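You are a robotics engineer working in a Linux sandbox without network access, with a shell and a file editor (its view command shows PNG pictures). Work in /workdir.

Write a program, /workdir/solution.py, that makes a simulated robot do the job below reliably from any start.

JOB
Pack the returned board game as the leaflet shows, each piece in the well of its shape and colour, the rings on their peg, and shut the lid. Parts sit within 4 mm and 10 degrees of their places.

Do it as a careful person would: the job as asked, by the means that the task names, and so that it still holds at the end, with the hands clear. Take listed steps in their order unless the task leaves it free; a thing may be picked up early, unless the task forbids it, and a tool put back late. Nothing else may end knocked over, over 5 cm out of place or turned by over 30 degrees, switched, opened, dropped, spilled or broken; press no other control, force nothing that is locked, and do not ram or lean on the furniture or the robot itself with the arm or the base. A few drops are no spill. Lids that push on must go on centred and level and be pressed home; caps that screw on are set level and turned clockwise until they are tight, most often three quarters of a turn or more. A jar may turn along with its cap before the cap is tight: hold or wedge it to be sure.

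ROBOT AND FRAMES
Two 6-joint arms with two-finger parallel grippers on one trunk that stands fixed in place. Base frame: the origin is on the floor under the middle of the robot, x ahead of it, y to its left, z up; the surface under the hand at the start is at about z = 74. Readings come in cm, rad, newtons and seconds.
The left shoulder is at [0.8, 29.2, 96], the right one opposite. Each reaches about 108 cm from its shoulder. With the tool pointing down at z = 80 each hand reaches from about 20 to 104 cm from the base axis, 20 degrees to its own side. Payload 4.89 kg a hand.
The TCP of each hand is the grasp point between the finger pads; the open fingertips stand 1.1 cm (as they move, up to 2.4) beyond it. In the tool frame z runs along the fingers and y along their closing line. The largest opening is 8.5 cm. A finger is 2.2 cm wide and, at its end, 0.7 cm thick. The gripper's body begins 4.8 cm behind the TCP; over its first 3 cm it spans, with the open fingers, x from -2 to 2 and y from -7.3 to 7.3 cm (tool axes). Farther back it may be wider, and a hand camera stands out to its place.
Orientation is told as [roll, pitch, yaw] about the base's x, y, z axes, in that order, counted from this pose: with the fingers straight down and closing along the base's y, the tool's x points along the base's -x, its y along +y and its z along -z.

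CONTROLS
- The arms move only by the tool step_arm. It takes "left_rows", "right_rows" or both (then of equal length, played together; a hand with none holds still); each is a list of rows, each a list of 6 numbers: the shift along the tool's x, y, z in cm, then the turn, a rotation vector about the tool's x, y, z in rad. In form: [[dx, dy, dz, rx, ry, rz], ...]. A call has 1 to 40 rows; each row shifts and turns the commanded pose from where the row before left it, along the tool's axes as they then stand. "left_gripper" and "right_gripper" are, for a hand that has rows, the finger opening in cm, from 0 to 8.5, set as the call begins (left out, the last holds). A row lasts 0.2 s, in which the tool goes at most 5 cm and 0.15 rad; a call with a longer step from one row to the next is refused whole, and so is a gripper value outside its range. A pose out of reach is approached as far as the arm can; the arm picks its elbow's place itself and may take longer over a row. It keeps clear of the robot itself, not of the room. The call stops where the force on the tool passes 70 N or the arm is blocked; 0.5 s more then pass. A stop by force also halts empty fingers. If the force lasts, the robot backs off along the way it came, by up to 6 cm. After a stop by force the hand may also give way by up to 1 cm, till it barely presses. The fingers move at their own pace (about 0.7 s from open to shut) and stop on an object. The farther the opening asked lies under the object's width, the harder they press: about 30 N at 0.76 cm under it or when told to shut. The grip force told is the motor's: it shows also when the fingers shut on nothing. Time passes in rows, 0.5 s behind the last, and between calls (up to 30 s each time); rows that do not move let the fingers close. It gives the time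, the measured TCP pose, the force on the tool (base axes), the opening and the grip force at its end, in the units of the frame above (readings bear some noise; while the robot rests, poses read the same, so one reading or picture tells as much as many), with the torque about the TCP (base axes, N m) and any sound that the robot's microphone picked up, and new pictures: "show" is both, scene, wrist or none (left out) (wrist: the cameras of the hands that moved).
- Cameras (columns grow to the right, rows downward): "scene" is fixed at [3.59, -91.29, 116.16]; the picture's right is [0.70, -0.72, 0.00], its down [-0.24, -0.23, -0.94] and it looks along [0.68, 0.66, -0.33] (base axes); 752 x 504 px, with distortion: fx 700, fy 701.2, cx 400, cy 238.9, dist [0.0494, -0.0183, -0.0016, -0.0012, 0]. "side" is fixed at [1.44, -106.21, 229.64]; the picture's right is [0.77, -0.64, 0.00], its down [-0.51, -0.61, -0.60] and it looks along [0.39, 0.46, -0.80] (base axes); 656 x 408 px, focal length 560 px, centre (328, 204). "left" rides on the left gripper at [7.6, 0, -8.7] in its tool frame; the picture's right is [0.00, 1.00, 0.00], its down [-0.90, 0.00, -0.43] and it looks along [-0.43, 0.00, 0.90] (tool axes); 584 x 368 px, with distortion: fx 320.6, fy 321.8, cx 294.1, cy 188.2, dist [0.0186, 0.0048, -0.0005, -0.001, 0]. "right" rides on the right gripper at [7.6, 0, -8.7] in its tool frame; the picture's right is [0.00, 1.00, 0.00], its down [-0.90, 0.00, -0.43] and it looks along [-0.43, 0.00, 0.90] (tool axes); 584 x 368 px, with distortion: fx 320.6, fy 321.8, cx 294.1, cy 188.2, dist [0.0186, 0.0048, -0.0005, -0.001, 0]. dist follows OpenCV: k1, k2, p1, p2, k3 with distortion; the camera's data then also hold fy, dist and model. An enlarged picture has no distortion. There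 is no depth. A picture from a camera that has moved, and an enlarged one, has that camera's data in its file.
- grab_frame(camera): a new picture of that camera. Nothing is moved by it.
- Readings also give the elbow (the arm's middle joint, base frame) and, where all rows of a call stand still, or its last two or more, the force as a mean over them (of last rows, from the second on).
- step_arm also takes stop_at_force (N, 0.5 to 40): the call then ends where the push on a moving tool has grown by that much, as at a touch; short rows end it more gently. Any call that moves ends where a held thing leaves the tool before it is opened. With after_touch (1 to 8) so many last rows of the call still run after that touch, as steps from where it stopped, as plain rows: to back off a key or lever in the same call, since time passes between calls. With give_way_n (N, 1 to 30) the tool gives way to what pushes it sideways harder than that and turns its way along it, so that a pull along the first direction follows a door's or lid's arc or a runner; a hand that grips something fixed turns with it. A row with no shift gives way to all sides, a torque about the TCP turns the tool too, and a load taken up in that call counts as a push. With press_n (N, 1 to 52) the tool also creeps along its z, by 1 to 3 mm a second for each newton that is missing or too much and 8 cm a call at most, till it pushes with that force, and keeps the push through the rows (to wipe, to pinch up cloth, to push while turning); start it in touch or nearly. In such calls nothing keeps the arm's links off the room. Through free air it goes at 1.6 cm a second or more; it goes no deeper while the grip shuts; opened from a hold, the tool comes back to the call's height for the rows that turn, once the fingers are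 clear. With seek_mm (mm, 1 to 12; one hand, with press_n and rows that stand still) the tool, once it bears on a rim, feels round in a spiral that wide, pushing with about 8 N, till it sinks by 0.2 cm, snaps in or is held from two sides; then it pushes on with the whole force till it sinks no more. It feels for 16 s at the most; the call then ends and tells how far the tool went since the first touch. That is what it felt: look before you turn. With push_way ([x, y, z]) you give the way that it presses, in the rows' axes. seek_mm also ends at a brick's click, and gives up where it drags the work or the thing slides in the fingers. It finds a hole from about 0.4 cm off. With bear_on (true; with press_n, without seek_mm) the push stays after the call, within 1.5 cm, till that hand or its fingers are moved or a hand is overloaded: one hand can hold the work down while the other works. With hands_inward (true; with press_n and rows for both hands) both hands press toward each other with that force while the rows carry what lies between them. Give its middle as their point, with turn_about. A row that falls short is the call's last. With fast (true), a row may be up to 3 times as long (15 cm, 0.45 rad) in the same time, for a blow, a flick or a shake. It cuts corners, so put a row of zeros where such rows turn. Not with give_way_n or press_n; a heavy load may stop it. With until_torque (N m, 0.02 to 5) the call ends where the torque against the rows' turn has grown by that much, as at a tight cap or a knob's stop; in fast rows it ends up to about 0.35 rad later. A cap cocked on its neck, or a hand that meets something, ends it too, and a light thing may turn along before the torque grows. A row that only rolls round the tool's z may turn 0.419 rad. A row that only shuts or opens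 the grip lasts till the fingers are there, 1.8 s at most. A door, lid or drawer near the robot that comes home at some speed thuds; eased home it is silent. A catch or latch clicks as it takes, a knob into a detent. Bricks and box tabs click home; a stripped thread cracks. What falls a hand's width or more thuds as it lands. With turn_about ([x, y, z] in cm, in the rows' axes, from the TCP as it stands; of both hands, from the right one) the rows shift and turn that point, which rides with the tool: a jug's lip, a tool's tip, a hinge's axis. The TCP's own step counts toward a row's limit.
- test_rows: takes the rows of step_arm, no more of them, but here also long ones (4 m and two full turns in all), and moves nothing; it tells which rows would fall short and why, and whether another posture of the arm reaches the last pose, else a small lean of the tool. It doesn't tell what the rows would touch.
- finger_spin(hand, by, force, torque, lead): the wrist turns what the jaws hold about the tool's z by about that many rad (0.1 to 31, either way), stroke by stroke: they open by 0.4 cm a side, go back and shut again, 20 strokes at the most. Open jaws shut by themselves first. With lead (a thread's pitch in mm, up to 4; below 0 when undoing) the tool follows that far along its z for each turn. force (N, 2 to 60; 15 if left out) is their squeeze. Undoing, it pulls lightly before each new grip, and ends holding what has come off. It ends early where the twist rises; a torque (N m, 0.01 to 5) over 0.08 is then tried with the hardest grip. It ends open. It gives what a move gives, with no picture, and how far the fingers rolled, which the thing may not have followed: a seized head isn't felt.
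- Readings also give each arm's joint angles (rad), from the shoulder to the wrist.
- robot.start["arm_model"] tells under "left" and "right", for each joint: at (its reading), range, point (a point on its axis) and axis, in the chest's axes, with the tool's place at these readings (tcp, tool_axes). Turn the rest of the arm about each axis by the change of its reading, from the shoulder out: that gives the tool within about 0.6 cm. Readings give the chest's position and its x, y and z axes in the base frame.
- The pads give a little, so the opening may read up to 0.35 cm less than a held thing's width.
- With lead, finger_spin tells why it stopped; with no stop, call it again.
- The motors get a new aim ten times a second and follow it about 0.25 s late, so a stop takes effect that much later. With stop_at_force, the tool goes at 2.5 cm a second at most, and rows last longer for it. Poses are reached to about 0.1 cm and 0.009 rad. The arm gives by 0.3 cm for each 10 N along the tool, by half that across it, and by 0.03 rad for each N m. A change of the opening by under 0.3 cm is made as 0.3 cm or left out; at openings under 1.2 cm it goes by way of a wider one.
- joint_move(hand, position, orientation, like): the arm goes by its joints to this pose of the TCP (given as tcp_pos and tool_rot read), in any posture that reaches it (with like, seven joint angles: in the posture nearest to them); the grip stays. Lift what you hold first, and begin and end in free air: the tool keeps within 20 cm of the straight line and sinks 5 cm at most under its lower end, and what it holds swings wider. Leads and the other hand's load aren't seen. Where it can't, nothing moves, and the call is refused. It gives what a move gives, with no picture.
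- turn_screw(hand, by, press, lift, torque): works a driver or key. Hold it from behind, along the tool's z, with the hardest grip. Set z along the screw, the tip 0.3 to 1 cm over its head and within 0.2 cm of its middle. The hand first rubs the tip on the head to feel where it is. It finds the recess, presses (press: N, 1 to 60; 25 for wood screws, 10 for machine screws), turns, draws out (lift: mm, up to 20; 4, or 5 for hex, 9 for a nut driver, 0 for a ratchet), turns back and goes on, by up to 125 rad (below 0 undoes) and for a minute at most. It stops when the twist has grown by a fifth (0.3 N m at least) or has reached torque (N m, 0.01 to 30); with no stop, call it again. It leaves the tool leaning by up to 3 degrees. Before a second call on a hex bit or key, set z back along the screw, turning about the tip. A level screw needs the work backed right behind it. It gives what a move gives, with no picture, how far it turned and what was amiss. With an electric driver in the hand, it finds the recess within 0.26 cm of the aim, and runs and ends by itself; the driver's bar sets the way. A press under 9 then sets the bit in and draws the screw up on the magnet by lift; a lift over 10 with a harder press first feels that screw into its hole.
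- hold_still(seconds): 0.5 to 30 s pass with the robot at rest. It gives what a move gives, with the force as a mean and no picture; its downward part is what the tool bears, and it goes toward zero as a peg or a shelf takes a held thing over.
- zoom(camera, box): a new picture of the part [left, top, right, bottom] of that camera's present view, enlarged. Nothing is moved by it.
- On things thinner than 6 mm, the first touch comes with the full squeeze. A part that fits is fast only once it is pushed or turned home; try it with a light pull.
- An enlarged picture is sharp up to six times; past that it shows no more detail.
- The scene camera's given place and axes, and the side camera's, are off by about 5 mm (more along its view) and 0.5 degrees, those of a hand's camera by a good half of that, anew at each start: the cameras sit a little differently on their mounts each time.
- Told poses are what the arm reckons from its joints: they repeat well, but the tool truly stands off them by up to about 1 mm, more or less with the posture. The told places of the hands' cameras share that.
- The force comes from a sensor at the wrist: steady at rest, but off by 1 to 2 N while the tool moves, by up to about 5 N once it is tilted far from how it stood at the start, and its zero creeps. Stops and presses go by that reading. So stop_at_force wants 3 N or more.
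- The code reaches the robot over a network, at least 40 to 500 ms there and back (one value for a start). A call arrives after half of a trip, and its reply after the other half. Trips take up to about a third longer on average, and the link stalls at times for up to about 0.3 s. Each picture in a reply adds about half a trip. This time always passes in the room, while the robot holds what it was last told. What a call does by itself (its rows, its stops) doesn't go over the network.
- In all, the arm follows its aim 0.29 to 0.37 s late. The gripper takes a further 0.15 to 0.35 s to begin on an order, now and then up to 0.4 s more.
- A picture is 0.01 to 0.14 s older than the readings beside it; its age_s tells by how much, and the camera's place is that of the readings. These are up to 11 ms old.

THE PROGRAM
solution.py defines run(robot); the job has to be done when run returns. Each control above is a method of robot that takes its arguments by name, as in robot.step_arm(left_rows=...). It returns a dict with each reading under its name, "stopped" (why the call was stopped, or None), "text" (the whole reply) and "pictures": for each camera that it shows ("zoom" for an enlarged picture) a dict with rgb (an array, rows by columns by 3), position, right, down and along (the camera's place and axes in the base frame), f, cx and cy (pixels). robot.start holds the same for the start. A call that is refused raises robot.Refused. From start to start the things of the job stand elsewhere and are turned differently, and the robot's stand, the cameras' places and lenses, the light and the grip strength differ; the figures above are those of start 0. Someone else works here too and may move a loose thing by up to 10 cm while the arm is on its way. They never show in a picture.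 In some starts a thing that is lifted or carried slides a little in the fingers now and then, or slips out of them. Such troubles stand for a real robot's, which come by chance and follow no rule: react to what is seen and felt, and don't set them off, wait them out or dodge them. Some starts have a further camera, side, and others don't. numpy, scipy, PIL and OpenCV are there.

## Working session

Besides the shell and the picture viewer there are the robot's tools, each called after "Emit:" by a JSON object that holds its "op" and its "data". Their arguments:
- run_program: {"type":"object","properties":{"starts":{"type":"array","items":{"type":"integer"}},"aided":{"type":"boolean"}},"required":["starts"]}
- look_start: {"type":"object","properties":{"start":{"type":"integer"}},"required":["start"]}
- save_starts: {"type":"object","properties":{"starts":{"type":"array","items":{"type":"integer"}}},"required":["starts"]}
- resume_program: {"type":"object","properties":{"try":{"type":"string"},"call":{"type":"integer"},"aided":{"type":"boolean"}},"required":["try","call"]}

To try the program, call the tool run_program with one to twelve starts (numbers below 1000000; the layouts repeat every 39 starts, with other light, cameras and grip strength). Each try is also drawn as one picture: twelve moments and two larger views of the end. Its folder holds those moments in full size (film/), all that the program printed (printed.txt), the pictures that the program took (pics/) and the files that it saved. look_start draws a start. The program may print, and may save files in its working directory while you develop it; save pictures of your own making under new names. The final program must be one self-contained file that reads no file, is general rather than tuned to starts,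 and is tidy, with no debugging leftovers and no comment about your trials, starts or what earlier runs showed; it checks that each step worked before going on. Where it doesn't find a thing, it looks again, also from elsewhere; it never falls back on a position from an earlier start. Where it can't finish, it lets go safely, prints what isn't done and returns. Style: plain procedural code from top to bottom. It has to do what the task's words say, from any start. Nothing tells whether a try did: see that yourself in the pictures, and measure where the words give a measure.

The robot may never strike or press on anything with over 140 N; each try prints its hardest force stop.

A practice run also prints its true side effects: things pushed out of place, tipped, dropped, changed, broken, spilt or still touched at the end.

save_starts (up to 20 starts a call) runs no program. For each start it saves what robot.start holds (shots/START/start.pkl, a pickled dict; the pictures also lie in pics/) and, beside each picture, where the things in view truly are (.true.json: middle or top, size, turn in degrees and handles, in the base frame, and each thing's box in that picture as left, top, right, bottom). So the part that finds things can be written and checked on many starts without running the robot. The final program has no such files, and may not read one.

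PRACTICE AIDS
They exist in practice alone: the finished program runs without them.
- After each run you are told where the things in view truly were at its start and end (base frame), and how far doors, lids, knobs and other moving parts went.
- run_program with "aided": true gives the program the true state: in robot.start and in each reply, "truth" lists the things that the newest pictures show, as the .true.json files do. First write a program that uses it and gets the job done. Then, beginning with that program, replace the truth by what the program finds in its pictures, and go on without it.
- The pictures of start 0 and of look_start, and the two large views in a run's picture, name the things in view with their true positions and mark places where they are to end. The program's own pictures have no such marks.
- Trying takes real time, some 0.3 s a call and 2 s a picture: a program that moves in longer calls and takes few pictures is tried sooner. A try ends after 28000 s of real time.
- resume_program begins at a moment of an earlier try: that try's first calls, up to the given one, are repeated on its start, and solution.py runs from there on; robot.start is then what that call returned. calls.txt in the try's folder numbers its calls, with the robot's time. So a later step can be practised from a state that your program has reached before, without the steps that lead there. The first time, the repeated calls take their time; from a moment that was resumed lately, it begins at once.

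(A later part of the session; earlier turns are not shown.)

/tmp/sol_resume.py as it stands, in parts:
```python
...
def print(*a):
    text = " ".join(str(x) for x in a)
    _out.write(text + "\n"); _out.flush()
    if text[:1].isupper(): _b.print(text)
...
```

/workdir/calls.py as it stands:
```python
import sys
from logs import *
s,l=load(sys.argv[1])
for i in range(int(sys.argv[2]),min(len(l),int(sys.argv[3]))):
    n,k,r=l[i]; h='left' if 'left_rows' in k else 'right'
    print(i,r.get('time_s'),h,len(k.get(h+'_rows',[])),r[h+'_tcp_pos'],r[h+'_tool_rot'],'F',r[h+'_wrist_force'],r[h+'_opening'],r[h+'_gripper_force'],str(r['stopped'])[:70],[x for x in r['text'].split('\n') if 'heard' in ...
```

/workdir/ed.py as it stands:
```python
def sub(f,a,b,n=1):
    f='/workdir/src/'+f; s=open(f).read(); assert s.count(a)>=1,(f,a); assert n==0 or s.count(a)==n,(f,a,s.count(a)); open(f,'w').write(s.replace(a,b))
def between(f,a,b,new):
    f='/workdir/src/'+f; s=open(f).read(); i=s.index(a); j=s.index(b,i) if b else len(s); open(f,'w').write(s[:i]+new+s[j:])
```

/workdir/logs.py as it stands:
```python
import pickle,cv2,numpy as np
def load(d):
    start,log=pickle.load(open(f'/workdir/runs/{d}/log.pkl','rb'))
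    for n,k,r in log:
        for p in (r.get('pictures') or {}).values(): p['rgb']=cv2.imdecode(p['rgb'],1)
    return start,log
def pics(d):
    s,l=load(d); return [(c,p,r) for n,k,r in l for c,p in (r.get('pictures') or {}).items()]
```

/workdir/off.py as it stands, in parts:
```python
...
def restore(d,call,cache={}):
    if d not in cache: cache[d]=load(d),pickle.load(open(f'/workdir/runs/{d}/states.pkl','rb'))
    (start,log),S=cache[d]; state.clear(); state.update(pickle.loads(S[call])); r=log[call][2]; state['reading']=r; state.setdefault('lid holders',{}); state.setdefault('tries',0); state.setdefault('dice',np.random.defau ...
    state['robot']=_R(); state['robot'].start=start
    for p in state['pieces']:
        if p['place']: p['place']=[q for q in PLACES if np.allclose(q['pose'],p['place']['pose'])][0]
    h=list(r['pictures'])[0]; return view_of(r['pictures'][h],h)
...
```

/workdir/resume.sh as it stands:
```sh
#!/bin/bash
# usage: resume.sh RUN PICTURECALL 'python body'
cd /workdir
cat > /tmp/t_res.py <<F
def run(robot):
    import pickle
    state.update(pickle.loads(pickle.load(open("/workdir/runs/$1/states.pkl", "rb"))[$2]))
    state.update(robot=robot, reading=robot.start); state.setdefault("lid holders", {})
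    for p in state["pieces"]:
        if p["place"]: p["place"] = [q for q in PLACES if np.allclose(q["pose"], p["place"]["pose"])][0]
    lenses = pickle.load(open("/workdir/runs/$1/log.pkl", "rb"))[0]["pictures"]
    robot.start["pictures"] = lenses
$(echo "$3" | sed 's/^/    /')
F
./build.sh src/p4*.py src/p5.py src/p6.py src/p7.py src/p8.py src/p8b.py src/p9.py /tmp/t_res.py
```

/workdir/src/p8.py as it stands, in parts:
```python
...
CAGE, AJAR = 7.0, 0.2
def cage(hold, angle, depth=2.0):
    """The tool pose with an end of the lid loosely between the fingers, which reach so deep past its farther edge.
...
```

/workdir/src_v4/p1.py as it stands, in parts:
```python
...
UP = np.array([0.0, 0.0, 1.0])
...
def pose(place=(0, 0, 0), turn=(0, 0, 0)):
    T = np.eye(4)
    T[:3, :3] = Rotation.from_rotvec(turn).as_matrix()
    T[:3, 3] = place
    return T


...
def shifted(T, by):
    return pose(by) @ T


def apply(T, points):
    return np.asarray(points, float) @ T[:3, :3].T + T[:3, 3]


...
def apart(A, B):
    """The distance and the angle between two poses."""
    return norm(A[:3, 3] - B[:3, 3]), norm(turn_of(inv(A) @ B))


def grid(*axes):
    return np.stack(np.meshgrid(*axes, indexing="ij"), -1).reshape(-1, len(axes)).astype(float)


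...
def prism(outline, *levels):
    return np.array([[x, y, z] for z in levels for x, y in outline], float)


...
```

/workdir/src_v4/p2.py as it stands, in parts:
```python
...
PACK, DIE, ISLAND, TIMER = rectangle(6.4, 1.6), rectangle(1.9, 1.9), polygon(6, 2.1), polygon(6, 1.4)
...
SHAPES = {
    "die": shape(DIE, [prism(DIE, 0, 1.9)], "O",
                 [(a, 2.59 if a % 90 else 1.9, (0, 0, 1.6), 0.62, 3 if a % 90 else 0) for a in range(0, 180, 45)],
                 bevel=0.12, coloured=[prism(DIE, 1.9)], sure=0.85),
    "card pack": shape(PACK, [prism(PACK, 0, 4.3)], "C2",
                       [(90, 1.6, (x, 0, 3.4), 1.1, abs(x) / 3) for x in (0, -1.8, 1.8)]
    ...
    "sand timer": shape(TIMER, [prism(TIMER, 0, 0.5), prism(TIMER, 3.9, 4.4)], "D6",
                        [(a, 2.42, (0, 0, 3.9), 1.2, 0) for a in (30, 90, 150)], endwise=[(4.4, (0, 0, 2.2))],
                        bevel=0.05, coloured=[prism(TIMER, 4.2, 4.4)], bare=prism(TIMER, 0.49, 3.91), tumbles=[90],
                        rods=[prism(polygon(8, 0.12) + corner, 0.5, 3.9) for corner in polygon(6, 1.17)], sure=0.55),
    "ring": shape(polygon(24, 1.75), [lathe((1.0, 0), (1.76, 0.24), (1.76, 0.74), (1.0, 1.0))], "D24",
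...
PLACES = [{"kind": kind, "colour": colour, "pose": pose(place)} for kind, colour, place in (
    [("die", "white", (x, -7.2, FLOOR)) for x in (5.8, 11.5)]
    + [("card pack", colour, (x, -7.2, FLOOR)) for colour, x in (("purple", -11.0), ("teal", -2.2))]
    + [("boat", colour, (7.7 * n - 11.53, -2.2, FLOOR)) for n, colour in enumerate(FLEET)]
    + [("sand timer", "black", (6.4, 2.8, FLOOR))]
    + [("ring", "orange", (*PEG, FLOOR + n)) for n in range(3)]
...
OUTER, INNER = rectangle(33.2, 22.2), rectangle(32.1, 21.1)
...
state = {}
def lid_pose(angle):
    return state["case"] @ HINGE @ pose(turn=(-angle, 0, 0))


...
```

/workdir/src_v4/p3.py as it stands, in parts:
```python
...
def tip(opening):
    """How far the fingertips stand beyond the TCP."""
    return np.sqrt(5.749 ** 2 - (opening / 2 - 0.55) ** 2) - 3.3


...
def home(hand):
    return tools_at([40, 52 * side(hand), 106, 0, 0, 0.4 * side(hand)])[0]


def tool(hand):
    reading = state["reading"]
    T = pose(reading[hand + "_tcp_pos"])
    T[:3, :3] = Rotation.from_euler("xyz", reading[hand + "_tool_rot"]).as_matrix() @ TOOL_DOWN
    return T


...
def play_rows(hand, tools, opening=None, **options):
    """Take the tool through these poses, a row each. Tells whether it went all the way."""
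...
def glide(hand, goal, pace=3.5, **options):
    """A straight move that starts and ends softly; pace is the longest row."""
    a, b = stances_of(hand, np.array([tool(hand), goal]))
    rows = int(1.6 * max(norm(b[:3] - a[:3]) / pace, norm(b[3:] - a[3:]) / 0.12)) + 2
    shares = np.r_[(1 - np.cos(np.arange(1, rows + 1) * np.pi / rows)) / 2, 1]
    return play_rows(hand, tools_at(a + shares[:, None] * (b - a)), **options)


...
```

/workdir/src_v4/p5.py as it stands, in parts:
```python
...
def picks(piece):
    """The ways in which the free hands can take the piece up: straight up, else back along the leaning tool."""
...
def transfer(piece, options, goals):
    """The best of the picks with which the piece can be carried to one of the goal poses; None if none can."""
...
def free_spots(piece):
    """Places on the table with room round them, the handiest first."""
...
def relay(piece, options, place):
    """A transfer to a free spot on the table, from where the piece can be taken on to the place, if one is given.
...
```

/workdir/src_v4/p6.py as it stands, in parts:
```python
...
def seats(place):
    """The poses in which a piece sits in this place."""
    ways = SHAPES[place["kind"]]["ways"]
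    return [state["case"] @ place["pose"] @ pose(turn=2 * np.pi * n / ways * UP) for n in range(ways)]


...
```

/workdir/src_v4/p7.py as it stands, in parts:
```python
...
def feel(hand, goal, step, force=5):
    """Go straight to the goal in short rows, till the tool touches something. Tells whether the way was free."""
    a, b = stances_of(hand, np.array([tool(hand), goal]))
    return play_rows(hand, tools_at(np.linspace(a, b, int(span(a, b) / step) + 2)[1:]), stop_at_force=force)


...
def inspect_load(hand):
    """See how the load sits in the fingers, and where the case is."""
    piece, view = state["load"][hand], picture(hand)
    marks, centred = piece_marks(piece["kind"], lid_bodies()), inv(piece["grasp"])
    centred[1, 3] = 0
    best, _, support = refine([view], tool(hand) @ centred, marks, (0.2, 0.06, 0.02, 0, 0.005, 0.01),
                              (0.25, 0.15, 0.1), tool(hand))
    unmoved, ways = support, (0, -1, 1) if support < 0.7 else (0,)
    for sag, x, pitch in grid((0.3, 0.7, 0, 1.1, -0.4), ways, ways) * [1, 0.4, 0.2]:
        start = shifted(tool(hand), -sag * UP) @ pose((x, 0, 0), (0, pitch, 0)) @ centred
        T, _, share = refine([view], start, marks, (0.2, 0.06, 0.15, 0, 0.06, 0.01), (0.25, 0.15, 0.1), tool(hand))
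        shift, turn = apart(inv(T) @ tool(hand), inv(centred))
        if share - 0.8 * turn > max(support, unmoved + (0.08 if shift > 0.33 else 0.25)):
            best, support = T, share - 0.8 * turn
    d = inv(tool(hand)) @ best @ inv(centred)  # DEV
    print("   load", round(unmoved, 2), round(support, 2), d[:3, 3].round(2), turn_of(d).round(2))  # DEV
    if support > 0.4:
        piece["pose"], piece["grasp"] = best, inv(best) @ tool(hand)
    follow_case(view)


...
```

```bash
cd /workdir && python3 - <<'E'
import glob,re
import numpy as np
for f in sorted(glob.glob('runs/01[6-9]*/dev.txt')):
    kind=None
    for l in open(f):
        m=re.match(r'^(\w+) (die|card pack|boat|sand timer|ring|island|beacon) [\d.]+$',l)
        if m: kind=m.group(2)
        m=re.match(r'\s+load ([\d.]+) ([\d.]+) (.*)',l)
        if m and (float(m.group(2))!=float(m.group(1)) or float(m.group(1))<0.5) and '019_start11' not in f: print(f[5:16],kind,l.strip())
E
```

```text
016_start12 boat load 0.0 0.0 [ 0. -0.  0.] [ 0.  0. -0.]
016_start12 sand timer load 0.6 0.69 [ 0.17 -0.09 -0.45] [ 0.    0.18 -0.  ]
016_start12 sand timer load 0.41 0.7 [-0.28 -0.08  0.4 ] [-0.   -0.18 -0.  ]
016_start12 ring load 0.38 0.65 [-0.11 -0.11  0.85] [ 0.   -0.03 -0.  ]
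016_start12 ring load 0.51 0.63 [-0.12 -0.09  0.31] [-0.   -0.05  0.  ]
016_start12 beacon load 0.7 0.83 [-0.14 -0.1   0.25] [ 0.    0.03 -0.  ]
016_start12 ring load 0.57 0.88 [-0.03  0.05  0.23] [ 0.   -0.06  0.  ]
016_start13 boat load 0.0 0.09 [ 0.45 -0.03  0.32] [-0.   -0.01 -0.  ]
016_start14 boat load 0.11 0.11 [-0.11  0.   -0.  ] [-0. -0.  0.]
016_start14 beacon load 0.52 0.6 [-0.37  0.16  0.34] [-0.    0.23  0.  ]
016_start15 boat load 0.0 0.0 [0. 0. 0.] [ 0.  0. -0.]
016_start15 beacon load 0.69 0.9 [-0.    0.1   0.24] [ 0.   -0.04 -0.  ]
016_start15 beacon load 0.55 0.68 [0.05 0.09 0.15] [-0.    0.01 -0.  ]
016_start15 beacon load 0.64 0.73 [0.01 0.05 0.05] [ 0.   -0.03 -0.  ]
016_start15 beacon load 0.59 0.68 [-0.02  0.05 -0.05] [-0.    0.02 -0.  ]
016_start16 die load 0.68 0.95 [-0.56  0.03  0.62] [ 0.   -0.01  0.  ]
016_start16 boat load 0.14 0.23 [-0.09 -0.01 -0.01] [-0.    0.02  0.  ]
016_start16 ring load 0.52 0.73 [ 0.38  0.1  -0.05] [ 0.   -0.19  0.  ]
016_start16 island load 0.63 0.94 [-0.08 -0.02  0.03] [-0.    0.05 -0.  ]
016_start16 island load 0.67 0.85 [-0.1   0.02  0.  ] [-0.    0.04 -0.  ]
016_start19 boat load 0.54 0.9 [-0.03  0.1   0.34] [-0.    0.02  0.  ]
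016_start19 beacon load 0.24 0.24 [-0.09 -0.03 -0.  ] [-0. -0.  0.]
016_start20 sand timer load 0.4 0.49 [-0.29  0.03  0.43] [-0.    0.01 -0.  ]
016_start20 sand timer load 0.39 0.51 [-0.74 -0.01  0.36] [ 0.    0.22 -0.  ]
016_start20 sand timer load 0.58 0.72 [-0.24 -0.01  0.34] [-0.    0.02 -0.  ]
016_start20 beacon load 0.65 0.73 [-0.13  0.07  0.12] [ 0.    0.01 -0.  ]
016_start20 beacon load 0.45 0.81 [-0.01  0.    0.31] [-0. -0.  0.]
016_start9/ die load 0.65 1.04 [-0.16  0.08  0.3 ] [-0.   -0.01  0.  ]
016_start9/ die load 0.7 0.95 [-0.5   0.03  0.75] [-0.   -0.03 -0.  ]
016_start9/ ring load 0.53 0.75 [ 0.06  0.11 -0.41] [-0.    0.02  0.  ]
016_start9/ ring load 0.33 0.88 [-0.45  0.09  0.41] [-0.    0.15  0.  ]
016_start9/ beacon load 0.6 0.85 [ 0.01 -0.08  0.01] [-0.   -0.03 -0.01]
017_start0/ die load 0.86 1.0 [-0.19  0.    0.13] [-0.    0.04 -0.  ]
017_start0/ ring load 0.75 0.91 [ 0.08  0.05 -0.03] [-0.   -0.03  0.  ]
017_start0/ ring load 0.72 0.86 [-0.09  0.03  0.11] [-0.  0.  0.]
017_start11 die load 0.75 0.92 [0.06 0.   0.  ] [-0.   -0.05 -0.  ]
017_start11 card pack load 0.45 0.68 [ 0.21 -0.04  0.7 ] [-0.    0.07  0.  ]
017_start11 card pack load 0.7 0.78 [ 0.19 -0.06  0.16] [-0.   -0.07 -0.  ]
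017_start11 ring load 0.85 0.94 [ 0.05 -0.05 -0.05] [ 0.   -0.01 -0.  ]
017_start11 island load 0.78 0.89 [ 0.03 -0.09  0.03] [-0.   -0.03  0.  ]
017_start11 island load 0.63 0.89 [-0.13 -0.08  0.22] [ 0.   -0.03  0.  ]
017_start11 beacon load 0.75 0.9 [-0.17 -0.07  0.19] [ 0.    0.01 -0.  ]
017_start11 ring load 0.77 0.87 [ 0.06  0.02 -0.07] [0. 0. 0.]
017_start17 die load 0.87 1.0 [ 0.13 -0.   -0.03] [-0.   -0.04  0.  ]
017_start17 die load 0.59 0.9 [-0.06  0.    0.19] [ 0.   -0.03  0.  ]
017_start17 die load 0.89 1.0 [0.01 0.02 0.2 ] [-0.   -0.04  0.  ]
017_start17 die load 0.82 0.99 [ 0.09  0.02 -0.15] [-0. -0. -0.]
017_start17 sand timer load 0.64 0.74 [-0.1  -0.    0.18] [-0.    0.01 -0.  ]
017_start17 island load 0.74 0.83 [-0.09 -0.14  0.14] [0.   0.01 0.  ]
017_start17 beacon load 0.64 0.77 [-0.19  0.02  0.23] [-0.    0.02  0.  ]
017_start18 die load 0.87 1.08 [0.   0.   0.17] [ 0.   -0.03  0.  ]
017_start18 die load 0.78 0.92 [-0.07 -0.    0.09] [-0.   -0.03 -0.  ]
017_start18 die load 0.89 1.09 [ 0.09 -0.   -0.13] [-0.    0.02  0.  ]
017_start18 die load 0.78 0.99 [-0.07  0.    0.1 ] [ 0.   -0.03 -0.  ]
017_start18 die load 0.89 1.01 [0.02 0.01 0.11] [-0.   -0.01  0.  ]
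017_start18 die load 0.87 0.99 [-0.19 -0.    0.11] [-0.    0.03  0.  ]
017_start18 ring load 0.88 0.96 [ 0.02  0.09 -0.09] [-0.  0.  0.]
017_start18 ring load 0.85 0.93 [ 0.02  0.1  -0.06] [-0.  0.  0.]
017_start18 ring load 0.19 0.32 [-0.14  0.09  0.39] [0.   0.05 0.  ]
017_start18 ring load 0.33 0.33 [ 0.09  0.08 -0.  ] [-0. -0. -0.]
017_start21 die load 0.99 1.07 [0.06 0.01 0.07] [-0.   -0.03  0.  ]
017_start21 ring load 0.84 0.92 [ 0.04 -0.06 -0.05] [ 0.   -0.02 -0.  ]
017_start21 ring load 0.22 0.31 [ 0.06 -0.03 -0.44] [-0.   -0.02 -0.  ]
017_start21 ring load 0.24 0.24 [-0.12 -0.04 -0.  ] [-0.  0. -0.]
017_start22 die load 0.87 1.08 [-0.05 -0.    0.12] [ 0.   -0.03 -0.  ]
017_start22 die load 0.86 0.99 [0.1  0.03 0.21] [-0.  0.  0.]
017_start22 die load 0.87 1.01 [-0.05  0.    0.12] [ 0.   -0.02 -0.  ]
017_start22 die load 0.74 0.92 [ 0.08 -0.   -0.05] [-0.   -0.02 -0.  ]
017_start22 card pack load 0.6 0.89 [0.15 0.05 0.34] [ 0.   -0.01  0.01]
017_start22 boat load 0.67 1.01 [-0.23 -0.09  0.37] [ 0.    0.04 -0.01]
017_start22 boat load 0.83 0.93 [-0.12  0.1   0.29] [-0.    0.03 -0.  ]
017_start22 boat load 0.95 1.03 [-0.01  0.11  0.15] [-0.  0.  0.]
017_start22 sand timer load 0.58 0.79 [0.16 0.01 0.3 ] [-0.    0.    0.01]
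017_start22 ring load 0.82 0.93 [ 0.07 -0.04 -0.1 ] [ 0.   -0.01 -0.  ]
017_start23 die load 0.89 1.08 [-0.05 -0.    0.15] [-0.   -0.03 -0.  ]
017_start23 die load 0.91 1.0 [-0.04  0.    0.15] [ 0.   -0.02  0.  ]
017_start23 die load 0.92 1.06 [ 0.02 -0.    0.1 ] [ 0. -0. -0.]
017_start23 ring load 0.88 0.96 [ 0.03 -0.05 -0.08] [ 0.  0. -0.]
017_start23 ring load 0.83 0.92 [ 0.03 -0.01 -0.09] [ 0.  0. -0.]
017_start23 island load 0.43 0.97 [-0.02  0.02  0.51] [ 0.    0.01 -0.  ]
017_start23 island load 0.82 0.98 [-0.06  0.01  0.14] [ 0.  0. -0.]
017_start23 ring load 0.83 0.95 [ 0.09 -0.05 -0.09] [-0.  0.  0.]
017_start24 die load 0.95 1.09 [-0.05 -0.    0.17] [-0.   -0.03  0.  ]
017_start24 die load 0.77 0.87 [-0.01 -0.02  0.17] [-0.   -0.04 -0.  ]
017_start24 die load 0.86 1.01 [0.04 0.   0.13] [ 0.   -0.03 -0.  ]
017_start24 boat load 0.79 0.89 [-0.05 -0.13  0.17] [0.   0.01 0.  ]
017_start24 island load 0.89 1.0 [-0.08 -0.11  0.1 ] [-0.  0.  0.]
017_start24 ring load 0.86 0.96 [-0.05 -0.11 -0.03] [-0.    0.04 -0.  ]
017_start30 die load 0.71 0.89 [-0.14  0.09  0.26] [-0.    0.02  0.  ]
017_start30 die load 0.75 0.92 [ 0.02 -0.   -0.12] [ 0.   -0.04 -0.  ]
017_start30 die load 0.65 0.96 [-0.53  0.01  0.59] [-0.    0.01  0.  ]
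017_start30 die load 0.92 1.07 [-0.01  0.02  0.19] [-0.   -0.03  0.  ]
017_start30 die load 0.97 1.07 [ 0.07  0.04 -0.1 ] [ 0.   -0.01  0.  ]
017_start30 boat load 0.82 0.95 [-0.08 -0.08  0.16] [-0. -0.  0.]
017_start30 ring load 0.92 1.0 [ 0.07  0.08 -0.05] [-0. -0.  0.]
017_start30 island load 0.82 0.91 [-0.06  0.1   0.09] [0.   0.01 0.  ]
017_start30 island load 0.85 0.96 [-0.1  0.1  0.1] [ 0.    0.01 -0.  ]
017_start30 die load 0.91 1.0 [-0.03 -0.   -0.19] [-0.    0.09 -0.  ]
017_start30 die load 0.7 0.83 [0.14 0.   0.39] [ 0.   -0.21  0.  ]
017_start30 ring load 0.39 0.39 [ 0.09 -0.02  0.  ] [ 0.  0. -0.]
017_start30 ring load 0.42 0.42 [ 0.1  -0.03 -0.  ] [0. 0. 0.]
017_start33 die load 0.88 1.08 [-0.12 -0.06  0.15] [-0.   -0.02 -0.  ]
017_start33 ring load 0.86 1.01 [ 0.07 -0.04 -0.23] [ 0.    0.01 -0.  ]
017_start33 ring load 0.45 0.86 [-0.33 -0.02  0.3 ] [-0.    0.06 -0.  ]
017_start33 beacon load 0.66 0.76 [-0.19  0.05  0.25] [ 0.    0.01 -0.  ]
017_start35 die load 0.85 0.93 [0.04 0.06 0.03] [ 0.   -0.03  0.  ]
017_start35 die load 0.82 1.06 [-0.01  0.08  0.2 ] [-0.   -0.03  0.  ]
017_start35 boat load 0.59 0.87 [0.03 0.08 0.3 ] [ 0.   -0.01  0.  ]
017_start35 ring load 0.85 0.94 [ 0.07  0.12 -0.21] [0.   0.01 0.  ]
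017_start35 ring load 0.86 0.99 [ 0.06  0.08 -0.23] [0.   0.02 0.  ]
017_start35 ring load 0.85 0.99 [-0.03  0.1   0.08] [-0.    0.02  0.  ]
017_start35 ring load 0.8 0.98 [-0.05  0.07  0.01] [0.   0.03 0.  ]
017_start38 die load 0.82 1.06 [-0.04  0.08  0.15] [-0.   -0.03  0.  ]
017_start38 die load 0.67 0.93 [-0.37 -0.    0.75] [ 0.    0.06 -0.  ]
017_start38 die load 0.83 0.94 [ 0.02 -0.01  0.19] [-0.   -0.05  0.  ]
017_start38 card pack load 0.65 0.93 [-0.09 -0.01  0.42] [-0.    0.01  0.  ]
017_start38 card pack load 0.59 0.95 [-0.14 -0.02  0.57] [0.   0.02 0.  ]
017_start38 boat load 0.0 0.0 [-0. -0. -0.] [-0. -0.  0.]
017_start38 boat load 0.18 0.18 [ 0.07 -0.    0.  ] [-0. -0. -0.]
017_start38 ring load 0.88 1.02 [ 0.1   0.07 -0.23] [0.   0.02 0.  ]
017_start38 ring load 0.88 0.96 [ 0.01 -0.04 -0.05] [-0.   -0.01 -0.  ]
017_start38 island load 0.58 0.91 [-0.06  0.1   0.11] [ 0.   -0.04  0.  ]
017_start38 ring load 0.29 0.29 [-0.01 -0.03 -0.  ] [-0. -0.  0.]
017_start38 ring load 0.29 0.29 [ 0.   -0.03 -0.  ] [-0. -0.  0.]
019_start22 card pack load 0.5 0.88 [-0.05 -0.04  0.61] [-0.    0.01 -0.  ]
019_start26 die load 0.69 0.77 [ 0.4  -0.   -0.25] [-0.   -0.07 -0.  ]
019_start26 die load 0.72 1.0 [ 0.13 -0.   -0.55] [-0.    0.05  0.  ]
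019_start26 die load 0.49 0.86 [-0.67  0.    1.1 ] [-0.   -0.03 -0.  ]
019_start26 beacon load 0.65 0.73 [-0.23 -0.02  0.27] [ 0.    0.02 -0.  ]
019_start27 die load 0.76 1.06 [-0.06  0.03  0.29] [ 0.   -0.03 -0.  ]
019_start27 die load 0.66 0.92 [ 0.02  0.   -0.11] [ 0.   -0.01  0.  ]
019_start27 die load 0.73 0.89 [ 0.07 -0.   -0.56] [ 0. -0.  0.]
019_start27 die load 0.91 1.09 [-0.1  -0.    0.64] [-0.   -0.02 -0.  ]
019_start27 boat load 0.56 0.99 [-0.16 -0.02  0.55] [0.   0.02 0.  ]
019_start28 die load 0.79 0.91 [ 0.12 -0.   -0.36] [ 0.   -0.02 -0.  ]
019_start31 die load 0.65 0.94 [-0.06  0.    0.29] [ 0.   -0.02  0.  ]
019_start31 die load 0.56 0.85 [ 0.24 -0.   -0.33] [ 0.   -0.02 -0.  ]
019_start32 island load 0.67 0.95 [-0.16 -0.07  0.32] [ 0.   -0.01  0.  ]
019_start34 die load 0.73 0.88 [-0.02  0.04  0.35] [-0.   -0.04  0.  ]
019_start34 die load 0.57 1.06 [ 0.28  0.1  -0.32] [-0.   -0.03  0.  ]
019_start34 island load 0.39 0.98 [-0.09 -0.05  0.63] [ 0.    0.01 -0.  ]
019_start34 beacon load 0.69 0.85 [-0.32  0.08  0.22] [ 0.    0.02 -0.01]
```

```bash
cd /workdir && python3 - <<'E'
from ed import *
sub('p2.py','''[(a, 2.42, (0, 0, 3.9), 1.2, 0) for a in (30, 90, 150)], endwise=[(4.4, (0, 0, 2.2))],
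                        bevel=0.05, coloured=[prism(TIMER, 4.2, 4.4)], bare=prism(TIMER, 0.49, 3.91), tumbles=[90],
''','''[(a, 2.42 if a % 60 else 2.75, (0, 0, 3.9), 1.2, 0 if a % 60 else 3) for a in range(0, 180, 30)],
                        endwise=[(4.4, (0, 0, 2.2))], bevel=0.05, coloured=[prism(TIMER, 4.2, 4.4)],
                        bare=prism(TIMER, 0.49, 3.91), tumbles=[90],
''')
E
cat > a1.py <<'E'
# audit: can every lying pose be brought home by the planner?
from off import *
import sys
d=sys.argv[1]; call=int(sys.argv[2])
restore(d,call)
rng=np.random.default_rng(int(sys.argv[3]))
base=dict(state)
for kind in sys.argv[4:] or SHAPES:
    kind=kind.replace('_',' ')
    place=[p for p in PLACES if p['kind']==kind][0]
    rolls={'sand timer':[(90,0),(180,0)],'card pack':[(90,0),(-90,0),(180,0),(0,90)],'boat':[(90,0),(-90,0),(180,0),(0,-90)],'island':[(90,0),(180,0)],'beacon':[(90,0)],'ring':[(0,0)],'die':[(0,0)]}[kind]
    for roll in rolls:
      for trial in range(2):
        state.update(base); state['tries']=0
        state['pieces']=[p for p in base['pieces'] if p['place'] is not place]
        form=SHAPES[kind]
        R=pose(turn=rng.uniform(0,6.3)*UP)@pose(turn=np.radians([*roll,0]))
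        piece=dict(kind=kind,colour=place['colour'],score=.8,place=None,scale=99,pose=pose((70,30,74)))
        spots=free_spots(piece); spot=spots[rng.integers(len(spots))]
        R=shifted(R,-apply(R,form['middle'])*[1,1,0]-UP*apply(R,form['whole']['corners'])[:,2].min())
        piece['pose']=shifted(R,spot); state['pieces']=state['pieces']+[piece]
        t=time.time(); steps=[]
        for n in range(6):
            state['tries']=n
            ways=picks(piece); plan=transfer(piece,ways,seats(place))
            if plan: steps.append(f"home(w{plan['width']},c{plan['cost']:.0f})"); break
            plan=relay(piece,ways,place)
            if not plan: steps.append(f'none({len(ways)})'); break
            piece['pose']=plan['goal']; steps.append(f"{plan['goal'][2,2]:.0f}(w{plan['width']},c{plan['cost']:.0f})")
        print(kind,roll,spot[:2],steps,round(time.time()-t),'s',flush=True)
E
export OMP_NUM_THREADS=1; (timeout 550 python3 a1.py 019_start11 303 0 sand_timer card_pack > /tmp/a1.txt 2>&1 &  timeout 550 python3 a1.py 019_start11 303 0 boat island beacon > /tmp/a2.txt 2>&1; wait); cat /tmp/a1.txt /tmp/a2.txt
```

```text
sand timer (90, 0) [68. 20.] ['home(w2.75,c8)'] 1 s
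sand timer (90, 0) [82.  2.] ['home(w2.75,c8)'] 1 s
sand timer (180, 0) [78.  8.] ['0(w2.75,c9)', 'home(w2.75,c9)'] 4 s
sand timer (180, 0) [92. 22.] ['0(w2.75,c9)', 'home(w2.75,c9)'] 2 s
card pack (90, 0) [96. 28.] ['home(w6.4,c9)'] 0 s
card pack (90, 0) [94.  6.] ['home(w6.4,c9)'] 0 s
card pack (-90, 0) [82.  2.] ['home(w6.4,c9)'] 0 s
card pack (-90, 0) [92. 22.] ['home(w6.4,c9)'] 0 s
card pack (180, 0) [68. 20.] ['0(w6.4,c8)', '1(w6.4,c7)', 'home(w1.6,c3)'] 3 s
card pack (180, 0) [74.  2.] ['0(w6.4,c8)', '1(w6.4,c7)', 'home(w1.6,c2)'] 3 s
card pack (0, 90) [68. -2.] ['home(w1.6,c9)'] 2 s
card pack (0, 90) [90. 32.] ['home(w1.6,c9)'] 0 s
boat (90, 0) [68. 20.] ['1(w5.1,c8)', 'home(w2.0,c7)'] 3 s
boat (90, 0) [82.  2.] ['0(w2.6,c5)', '1(w5.1,c11)', 'home(w2.0,c4)'] 4 s
boat (-90, 0) [78.  8.] ['1(w5.1,c8)', 'home(w2.0,c3)'] 1 s
boat (-90, 0) [92. 22.] ['0(w2.6,c5)', '1(w5.1,c9)', 'home(w2.0,c3)'] 2 s
boat (180, 0) [96. 28.] ['0(w5.1,c11)', '1(w5.1,c9)', 'home(w2.0,c3)'] 4 s
boat (180, 0) [94.  6.] ['0(w5.1,c10)', '1(w5.1,c10)', 'home(w2.0,c7)'] 1 s
boat (0, -90) [82.  2.] ['1(w2.0,c5)', 'home(w2.0,c3)'] 1 s
boat (0, -90) [92. 22.] ['1(w2.0,c4)', 'home(w2.0,c3)'] 1 s
island (90, 0) [68. 20.] ['home(w4.17,c12)'] 1 s
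island (90, 0) [74.  2.] ['home(w4.17,c11)'] 1 s
island (180, 0) [68. -2.] ['0(w4.17,c9)', '1(w4.17,c8)', 'home(w4.17,c6)'] 4 s
island (180, 0) [90. 32.] ['0(w4.17,c9)', '1(w4.17,c9)', 'home(w4.17,c6)'] 2 s
beacon (90, 0) [72. 38.] ['1(w2.3,c7)', 'home(w2.3,c3)'] 2 s
beacon (90, 0) [78. 30.] ['1(w2.3,c5)', 'home(w2.3,c3)'] 2 s
```

```bash
cd /workdir && python3 - <<'E'
from ed import *
sub('p7.py',"> max(support, unmoved + (0.08 if shift > 0.33 else 0.25)):","> max(support, 0.55, unmoved + (0.08 if shift > 0.33 else 0.25)):")
E
./resume.sh 019_start11 303 'pack(PLACES[8])'
```

```text
(no output)
```

Emit:
{"op": "resume_program", "data": {"try": "019_start11", "call": 304}}

```text
start 11: the program ran to its end; ended at 1039 s after 53 calls; force stops 0; side effects: none; picture: runs/020_start11/film.png
truly, at the start (base frame, cm): wooden game case middle [91.0, -12.7, 76.2], turned 175.0 degrees; purple card pack middle [92.0, 4.8, 76.1], turned -100.0 degrees; teal card pack middle [82.7, -59.5, 76.1], turned 145.0 degrees; white die middle [65.6, -9.6, 74.9], turned 92.0 degrees; white die middle [75.7, 2.6, 74.9], turned -100.0 degrees; red boat middle [68.2, -3.2, 75.3], turned 157.0 degrees; blue boat middle [84.8, -42.9, 75.3], turned -81.0 degrees; green boat middle [88.9, 12.5, 75.3], turned -9.0 degrees; yellow boat middle [95.1, -55.2, 75.3], turned -80.0 degrees; island tile middle [83.3, 40.2, 74.9], turned 49.0 degrees; island tile middle [103.3, -32.5, 74.9], turned -148.0 degrees; island tile middle [80.2, 18.8, 74.9], turned 27.0 degrees; life ring middle [67.7, 8.7, 74.5], turned 1.0 degrees; life ring middle [71.8, 14.5, 74.5], turned 10.0 degrees; life ring middle [89.8, -64.2, 74.5], turned -24.0 degrees; sand timer middle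 [83.8, -50.9, 76.2], turned -107.0 degrees
truly, at the end (base frame, cm): wooden game case middle [87.5, -15.2, 76.2], turned -165.0 degrees; purple card pack middle [96.2, -5.5, 76.7], turned -165.0 degrees; teal card pack middle [87.7, -7.8, 76.7], turned -165.0 degrees; white die middle [79.9, -9.8, 75.5], turned 105.0 degrees; white die middle [74.5, -11.3, 75.5], turned -75.0 degrees; red boat middle [98.0, -10.1, 75.9], turned -165.0 degrees; blue boat middle [90.6, -12.1, 75.9], turned -165.0 degrees; green boat middle [83.2, -14.1, 75.9], turned -165.0 degrees; yellow boat middle [75.7, -16.2, 75.9], turned -164.0 degrees; island tile middle [83.3, 40.2, 74.9], turned 49.0 degrees; island tile middle [68.1, 30.1, 74.9], turned -150.0 degrees; island tile middle [80.2, 18.8, 74.9], turned 27.0 degrees; life ring middle [67.7, 8.7, 74.5], turned 1.0 degrees; life ring middle [71.8, 14.5, 74.5], turned 10.0 degrees; life ring middle [89.8, -64.2, 74.5], turned -24.0 degrees; sand timer middle [82.0, -19.5, 76.8], turned -46.0 degrees
Took 142 s real, 53 calls
```

```bash
cd /workdir; cat runs/020_start11/dev.txt | cut -c1-170; python3 calls.py 019_start25 408 414 | cut -c1-200;  python3 calls.py 019_start22 486 492 | cut -c1-200; python3 calls.py 019_start21 426 431 | cut -c1-200; python3 calls.py 019_start26 421 426 | cut -c1-200
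```

```text
black sand timer 864.7
  [picture at call 2, t 877.4]
   fit 0.66 False 0.06
   take right [ 74.5 -43.1] 0.56 0.06 0.04 24 7.5
  [picture at call 10, t 899.2]
   load 0.17 0.17 [-0.05 -0.04 -0.  ] [-0.  0. -0.]
   case 93 0.8 [-0.04 -0.03] 0.8
   relayed [72.9 -1.9 75.2] 0.0
  [picture at call 17, t 915.2]
  [picture at call 19, t 920.5]
  [picture at call 21, t 925.3]
   case 61 0.92 [-0.02 -0.05] 0.92
   case 139 0.96 [ 0.07 -0.02] 0.96
   sand [ 1.9 10.3]
   examine sand timer black 3 0.49 [  9.1 -18.3   1.2] 90
  [picture at call 23, t 936.4]
  [picture at call 25, t 943.2]
   case 54 0.88 [ 0.03 -0.03] 0.88
   sand [ 4.5 15.3]
   examine sand timer black 5 0.48 [  9.1 -18.3   1.2] 90
  [picture at call 28, t 965.9]
   fit 0.75 False 0.28
   take left [72.8 -1.9] 0.48 0.28 0.02 32 8.4
  [picture at call 36, t 990.9]
   load 0.49 0.58 [-0.35 -0.02  0.11] [ 0.   -0.01 -0.  ]
   case 79 0.99 [-0.01  0.26] 0.99
  [picture at call 39, t 996.4]
   load 0.65 0.65 [ 0.04  0.03 -0.01] [ 0. -0.  0.]
   case 120 0.91 [-0.05 -0.02] 0.91
   entry [0.01 0.04 1.08]
   down stopped in row 11 [ 0.03 -0.05 -0.13]
  [picture at call 45, t 1008.7]
   case 89 0.99 [0.06 0.02] 0.99
   seated 0.53 [ 0.14  0.03 -0.  ] sand timer
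  [picture at call 47, t 1013.1]
  [picture at call 49, t 1019.9]
  [picture at call 52, t 1038.5]
   case 180 0.96 [-0.07 -0.04] 0.96
   case 194 0.91 [0.01 0.02] 0.91
   case 208 0.97 [ 0.01 -0.18] 0.97
   sand [2.8 0. ]
   examine sand timer black 4 0.3 [6.2 2.5 2.6] 5
   kept
Took 142 s real, 53 calls
408 992.5 right 11 [89.45, -9.71, 94.51] [0.548, -0.836, 0.501] F [-0.2, 1.3, 0.6] 7.04 0.1 None []
409 1008.6 right 38 [60.43, -8.83, 82.68] [-0.963, 0.028, 2.779] F [0.2, 1.1, -0.4] 7.08 1.0 None []
410 1009.5 right 1 [60.42, -8.83, 82.67] [-0.965, 0.028, 2.779] F [0.2, 0.9, -1.0] 7.08 0.7 None []
411 1010.6 right 2 [60.5, -8.66, 82.55] [-0.951, 0.028, 2.787] F [-0.8, -1.1, -1.1] 7.12 1.5 None []
412 1018.1 right 34 [59.87, -10.4, 79.82] [-0.958, 0.023, 2.778] F [-0.1, 1.9, 0.6] 7.04 0.1 None ['heard: thud']
413 1019.6 right 4 [58.63, -13.52, 82.1] [-0.967, 0.028, 2.777] F [-0.2, 2.1, -0.1] 7.04 0.1 None []
486 1423.4 left 11 [97.66, 13.5, 94.48] [0.55, 0.84, 2.674] F [2.7, -0.8, 0.8] 7.0 0.1 None []
487 1439.6 left 38 [68.77, 11.62, 82.66] [-0.953, -0.03, 0.396] F [1.8, -1.1, -0.6] 7.03 0.5 None []
488 1440.7 left 1 [68.78, 11.63, 82.66] [-0.953, -0.028, 0.396] F [2.0, -1.0, -0.8] 7.03 0.5 None []
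489 1442.1 left 2 [68.79, 11.58, 82.57] [-0.96, -0.032, 0.387] F [2.1, 0.9, -1.2] 7.1 1.4 None []
490 1449.6 left 33 [68.16, 13.2, 79.89] [-0.963, -0.023, 0.388] F [2.6, -1.8, 1.1] 7.0 0.1 None []
491 1451.3 left 4 [66.79, 16.26, 82.09] [-0.963, -0.023, 0.396] F [3.1, -2.0, 0.7] 7.0 0.2 None []
426 1212.8 left 38 [70.07, 8.89, 82.78] [-0.963, -0.021, 0.351] F [0.8, 2.6, -1.1] 7.08 0.2 None []
427 1213.9 left 1 [70.07, 8.88, 82.78] [-0.963, -0.021, 0.353] F [0.2, 3.0, -1.5] 7.08 0.8 None []
428 1215.4 left 2 [70.18, 8.84, 82.62] [-0.965, -0.03, 0.342] F [-0.1, 2.6, -1.9] 7.08 0.8 None []
429 1223.1 left 34 [69.57, 10.74, 79.77] [-0.957, -0.023, 0.342] F [0.6, 1.4, -0.4] 7.04 0.0 None ['heard: thud']
430 1224.8 left 4 [68.36, 13.61, 82.18] [-0.956, -0.032, 0.353] F [1.2, 1.4, -0.6] 7.04 0.0 None []
421 1057.9 left 38 [71.03, 7.55, 82.67] [-0.957, -0.032, 0.346] F [-0.6, 1.6, -2.6] 7.1 0.5 None []
422 1058.8 left 1 [71.04, 7.56, 82.66] [-0.957, -0.032, 0.346] F [-0.9, 1.7, -2.8] 7.1 0.7 None []
423 1060.0 left 2 [70.98, 7.44, 82.58] [-0.956, -0.025, 0.346] F [-0.9, 4.5, -3.1] 7.13 1.9 None []
424 1067.4 left 33 [70.38, 9.14, 79.91] [-0.967, -0.024, 0.347] F [-0.3, 1.1, -2.4] 7.03 0.1 None ['heard: thud']
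425 1068.9 left 4 [69.28, 12.19, 82.11] [-0.956, -0.03, 0.347] F [0.5, 0.9, -1.9] 7.03 0.0 None []
```

View /workdir/runs/020_start11/film.png

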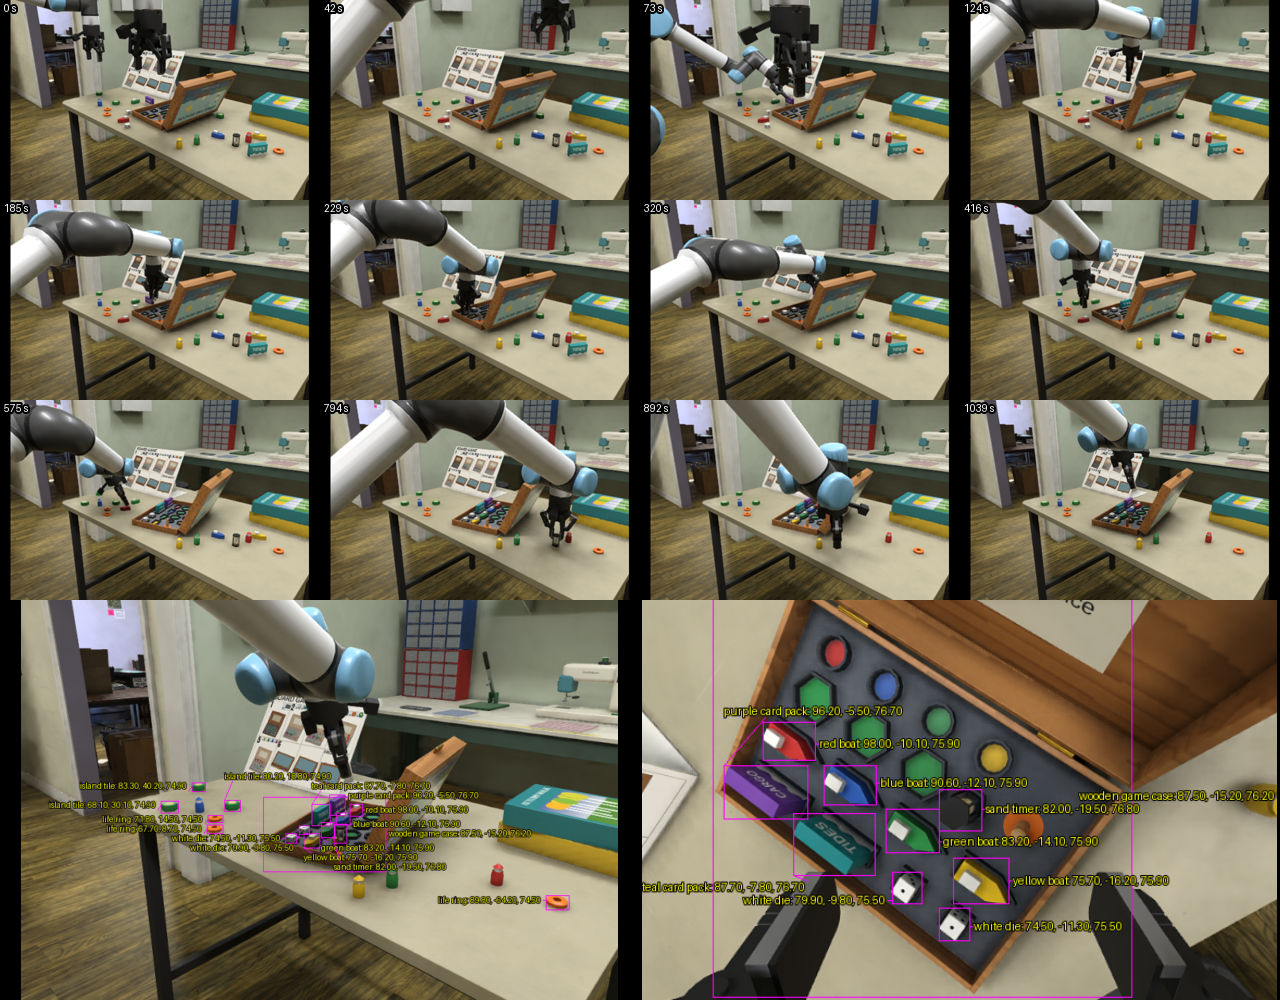

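```bash
cd /workdir && grep -n "lid \|ajar" runs/019_start25/dev.txt | tail -3; cat > /tmp/body.txt <<'E'
hand, hold = "right", None
holds = grid((-1, 1), (19.5, 16, 12), (0.96, 0.8), (0, -0.35, 0.35, -0.7, 0.7), (-1, 1))
hold = min(holds, key=lambda h: sum(apart(cage(h, AJAR), tool(hand))))
end, along, _, _, flip = hold
T = cage(hold, AJAR)
ends = apply(inv(T) @ lid_pose(0), [(end * OUTER[2, 0], -along + aside, 0) for aside in (-5, 5)])
edge = np.array([ends[0] + (ends[1] - ends[0]) * (x - ends[0, 0]) / (ends[1] - ends[0])[0] for x in (-1.1, 1.1)])
_, y, z = edge[edge[:, 2].argmin()] + OVER * UP
feel(hand, T @ pose((z - tip(CAGE)) * UP), 0.2, 12)
for past in (-1.5, -1.0, -0.7, -0.4, -0.1, 0.2, 0.5, 0.8, 1.1, 1.4):
    feel(hand, T @ pose((0, y + flip * (CAGE / 2 - past), z - tip(CAGE))), 0.1, 12)
    r = state["reading"]
    print("P", past, (inv(T) @ tool(hand))[:3, 3].round(2) - [0, y + flip * (CAGE / 2 - past), z - tip(CAGE)], r["right_wrist_force"], r["right_opening"], "thud" in r["text"])
    if past in (-0.4, 0.2, 0.8): play_rows(hand, [tool(hand)], show="wrist")
glide(hand, tool(hand) @ pose(-4 * UP)); print("W", "thud" in state["reading"]["text"])
E
sed -i 's/(inv(T) @ tool(hand))\[:3, 3\].round(2) - \(\[0, y + flip \* (CAGE \/ 2 - past), z - tip(CAGE)\]\)/((inv(T) @ tool(hand))[:3, 3] - \1).round(2)/' /tmp/body.txt
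./resume.sh 019_start25 410 "$(sed 's/OVER/0.5/' /tmp/body.txt)"
```

```text
330:   lid right [ 1.   19.5   0.96 -0.35 -1.  ]
332:   ajar 0.74 0.18
```

Emit:
{"op": "resume_program", "data": {"try": "019_start25", "call": 411}}

```text
start 25: the program ran to its end; ended at 1033 s after 15 calls; force stops 0; side effects: none; picture: runs/021_start25/film.png
truly, at the start (base frame, cm): wooden game case middle [68.9, 5.7, 76.2], turned -92.0 degrees; purple card pack middle [70.2, 42.4, 76.1], turned 36.0 degrees; teal card pack middle [94.0, -17.6, 76.1], turned 76.0 degrees; white die middle [59.8, 47.4, 74.9], turned 80.0 degrees; white die middle [73.3, 56.1, 74.9], turned -13.0 degrees; red boat middle [64.6, 54.5, 75.3], turned 4.0 degrees; blue boat middle [68.1, -26.0, 75.3], turned 73.0 degrees; green boat middle [77.4, 37.4, 75.3], turned -111.0 degrees; yellow boat middle [67.0, -43.6, 75.3], turned -143.0 degrees; island tile middle [58.9, 28.6, 74.9], turned -3.0 degrees; island tile middle [58.8, -25.0, 74.9], turned -8.0 degrees; island tile middle [83.8, 43.4, 74.9], turned 117.0 degrees; life ring middle [61.3, 36.4, 74.5], turned 89.0 degrees; life ring middle [91.4, 46.1, 74.5], turned 92.0 degrees; life ring middle [70.8, -34.7, 74.5], turned -114.0 degrees; sand timer middle [81.8, -29.4, 76.2], turned 51.0 degrees
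truly, at the end (base frame, cm): wooden game case middle [68.9, 5.7, 76.2], turned -92.0 degrees; purple card pack middle [62.0, 17.0, 76.7], turned 90.0 degrees; teal card pack middle [61.8, 8.2, 76.7], turned 89.0 degrees; white die middle [61.5, 0.1, 75.5], turned 88.0 degrees; white die middle [61.4, -5.6, 75.5], turned -2.0 degrees; red boat middle [67.1, 17.2, 75.9], turned -91.0 degrees; blue boat middle [66.8, 9.6, 75.9], turned -92.0 degrees; green boat middle [66.6, 1.8, 75.9], turned -92.0 degrees; yellow boat middle [66.3, -5.8, 75.9], turned -92.0 degrees; island tile middle [72.1, 17.4, 75.5], turned -32.0 degrees; island tile middle [71.6, 4.2, 75.5], turned 28.0 degrees; island tile middle [71.9, 10.8, 75.5], turned 149.0 degrees; life ring middle [72.5, -6.0, 76.1], turned 87.0 degrees; life ring middle [72.6, -6.0, 77.1], turned 105.0 degrees; life ring middle [72.5, -6.1, 75.1], turned -117.0 degrees; sand timer middle [71.5, -0.8, 76.8], turned 29.0 degrees
P -1.5 [ 0.01 -0.04  0.15] [-0.6, 0.4, -1.0] 7.08 False
P -1.0 [ 0.02 -0.04 -0.04] [0.0, 1.6, -0.8] 7.08 False
P -0.7 [-0.01 -0.1  -0.06] [-0.2, 1.5, 2.1] 7.08 False
P -0.4 [-0.    0.06  0.02] [-1.8, 2.2, 2.4] 7.12 False
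P -0.1 [ 0.03  0.04 -0.  ] [-0.2, 1.6, 2.9] 7.12 False
P 0.2 [-0.01 -0.06 -0.  ] [1.4, 3.3, 3.1] 7.12 False
P 0.5 [ 0.04  0.04 -0.06] [-1.5, 1.2, 2.5] 7.2 True
P 0.8 [ 0.03 -0.09  0.04] [0.3, 1.8, 2.8] 7.16 False
P 1.1 [-0.05  0.04 -0.  ] [-0.1, 1.4, 0.3] 7.04 False
P 1.4 [-0.05  0.03  0.07] [-0.2, 1.5, 0.5] 7.04 False
W False
Took 55 s real, 15 calls
```

```bash
cd /workdir && ls runs/021_start25/pics | head; python3 - <<'E'
import cv2,glob,numpy as np
fs=sorted(glob.glob('/workdir/runs/021_start25/pics/*right.png'))[-3:]
ims=[cv2.imread(f) for f in fs]
print([i.shape for i in ims])
cv2.imwrite('/workdir/v/a.png',np.vstack([cv2.resize(i[130:,:],None,fx=2,fy=2,interpolation=cv2.INTER_CUBIC) for i in ims]))
E
```

```text
465_right.json
465_right.png
471_right.json
471_right.png
474_right.json
474_right.png
478_right.json
478_right.png
[(368, 584, 3), (368, 584, 3), (368, 584, 3)]
```

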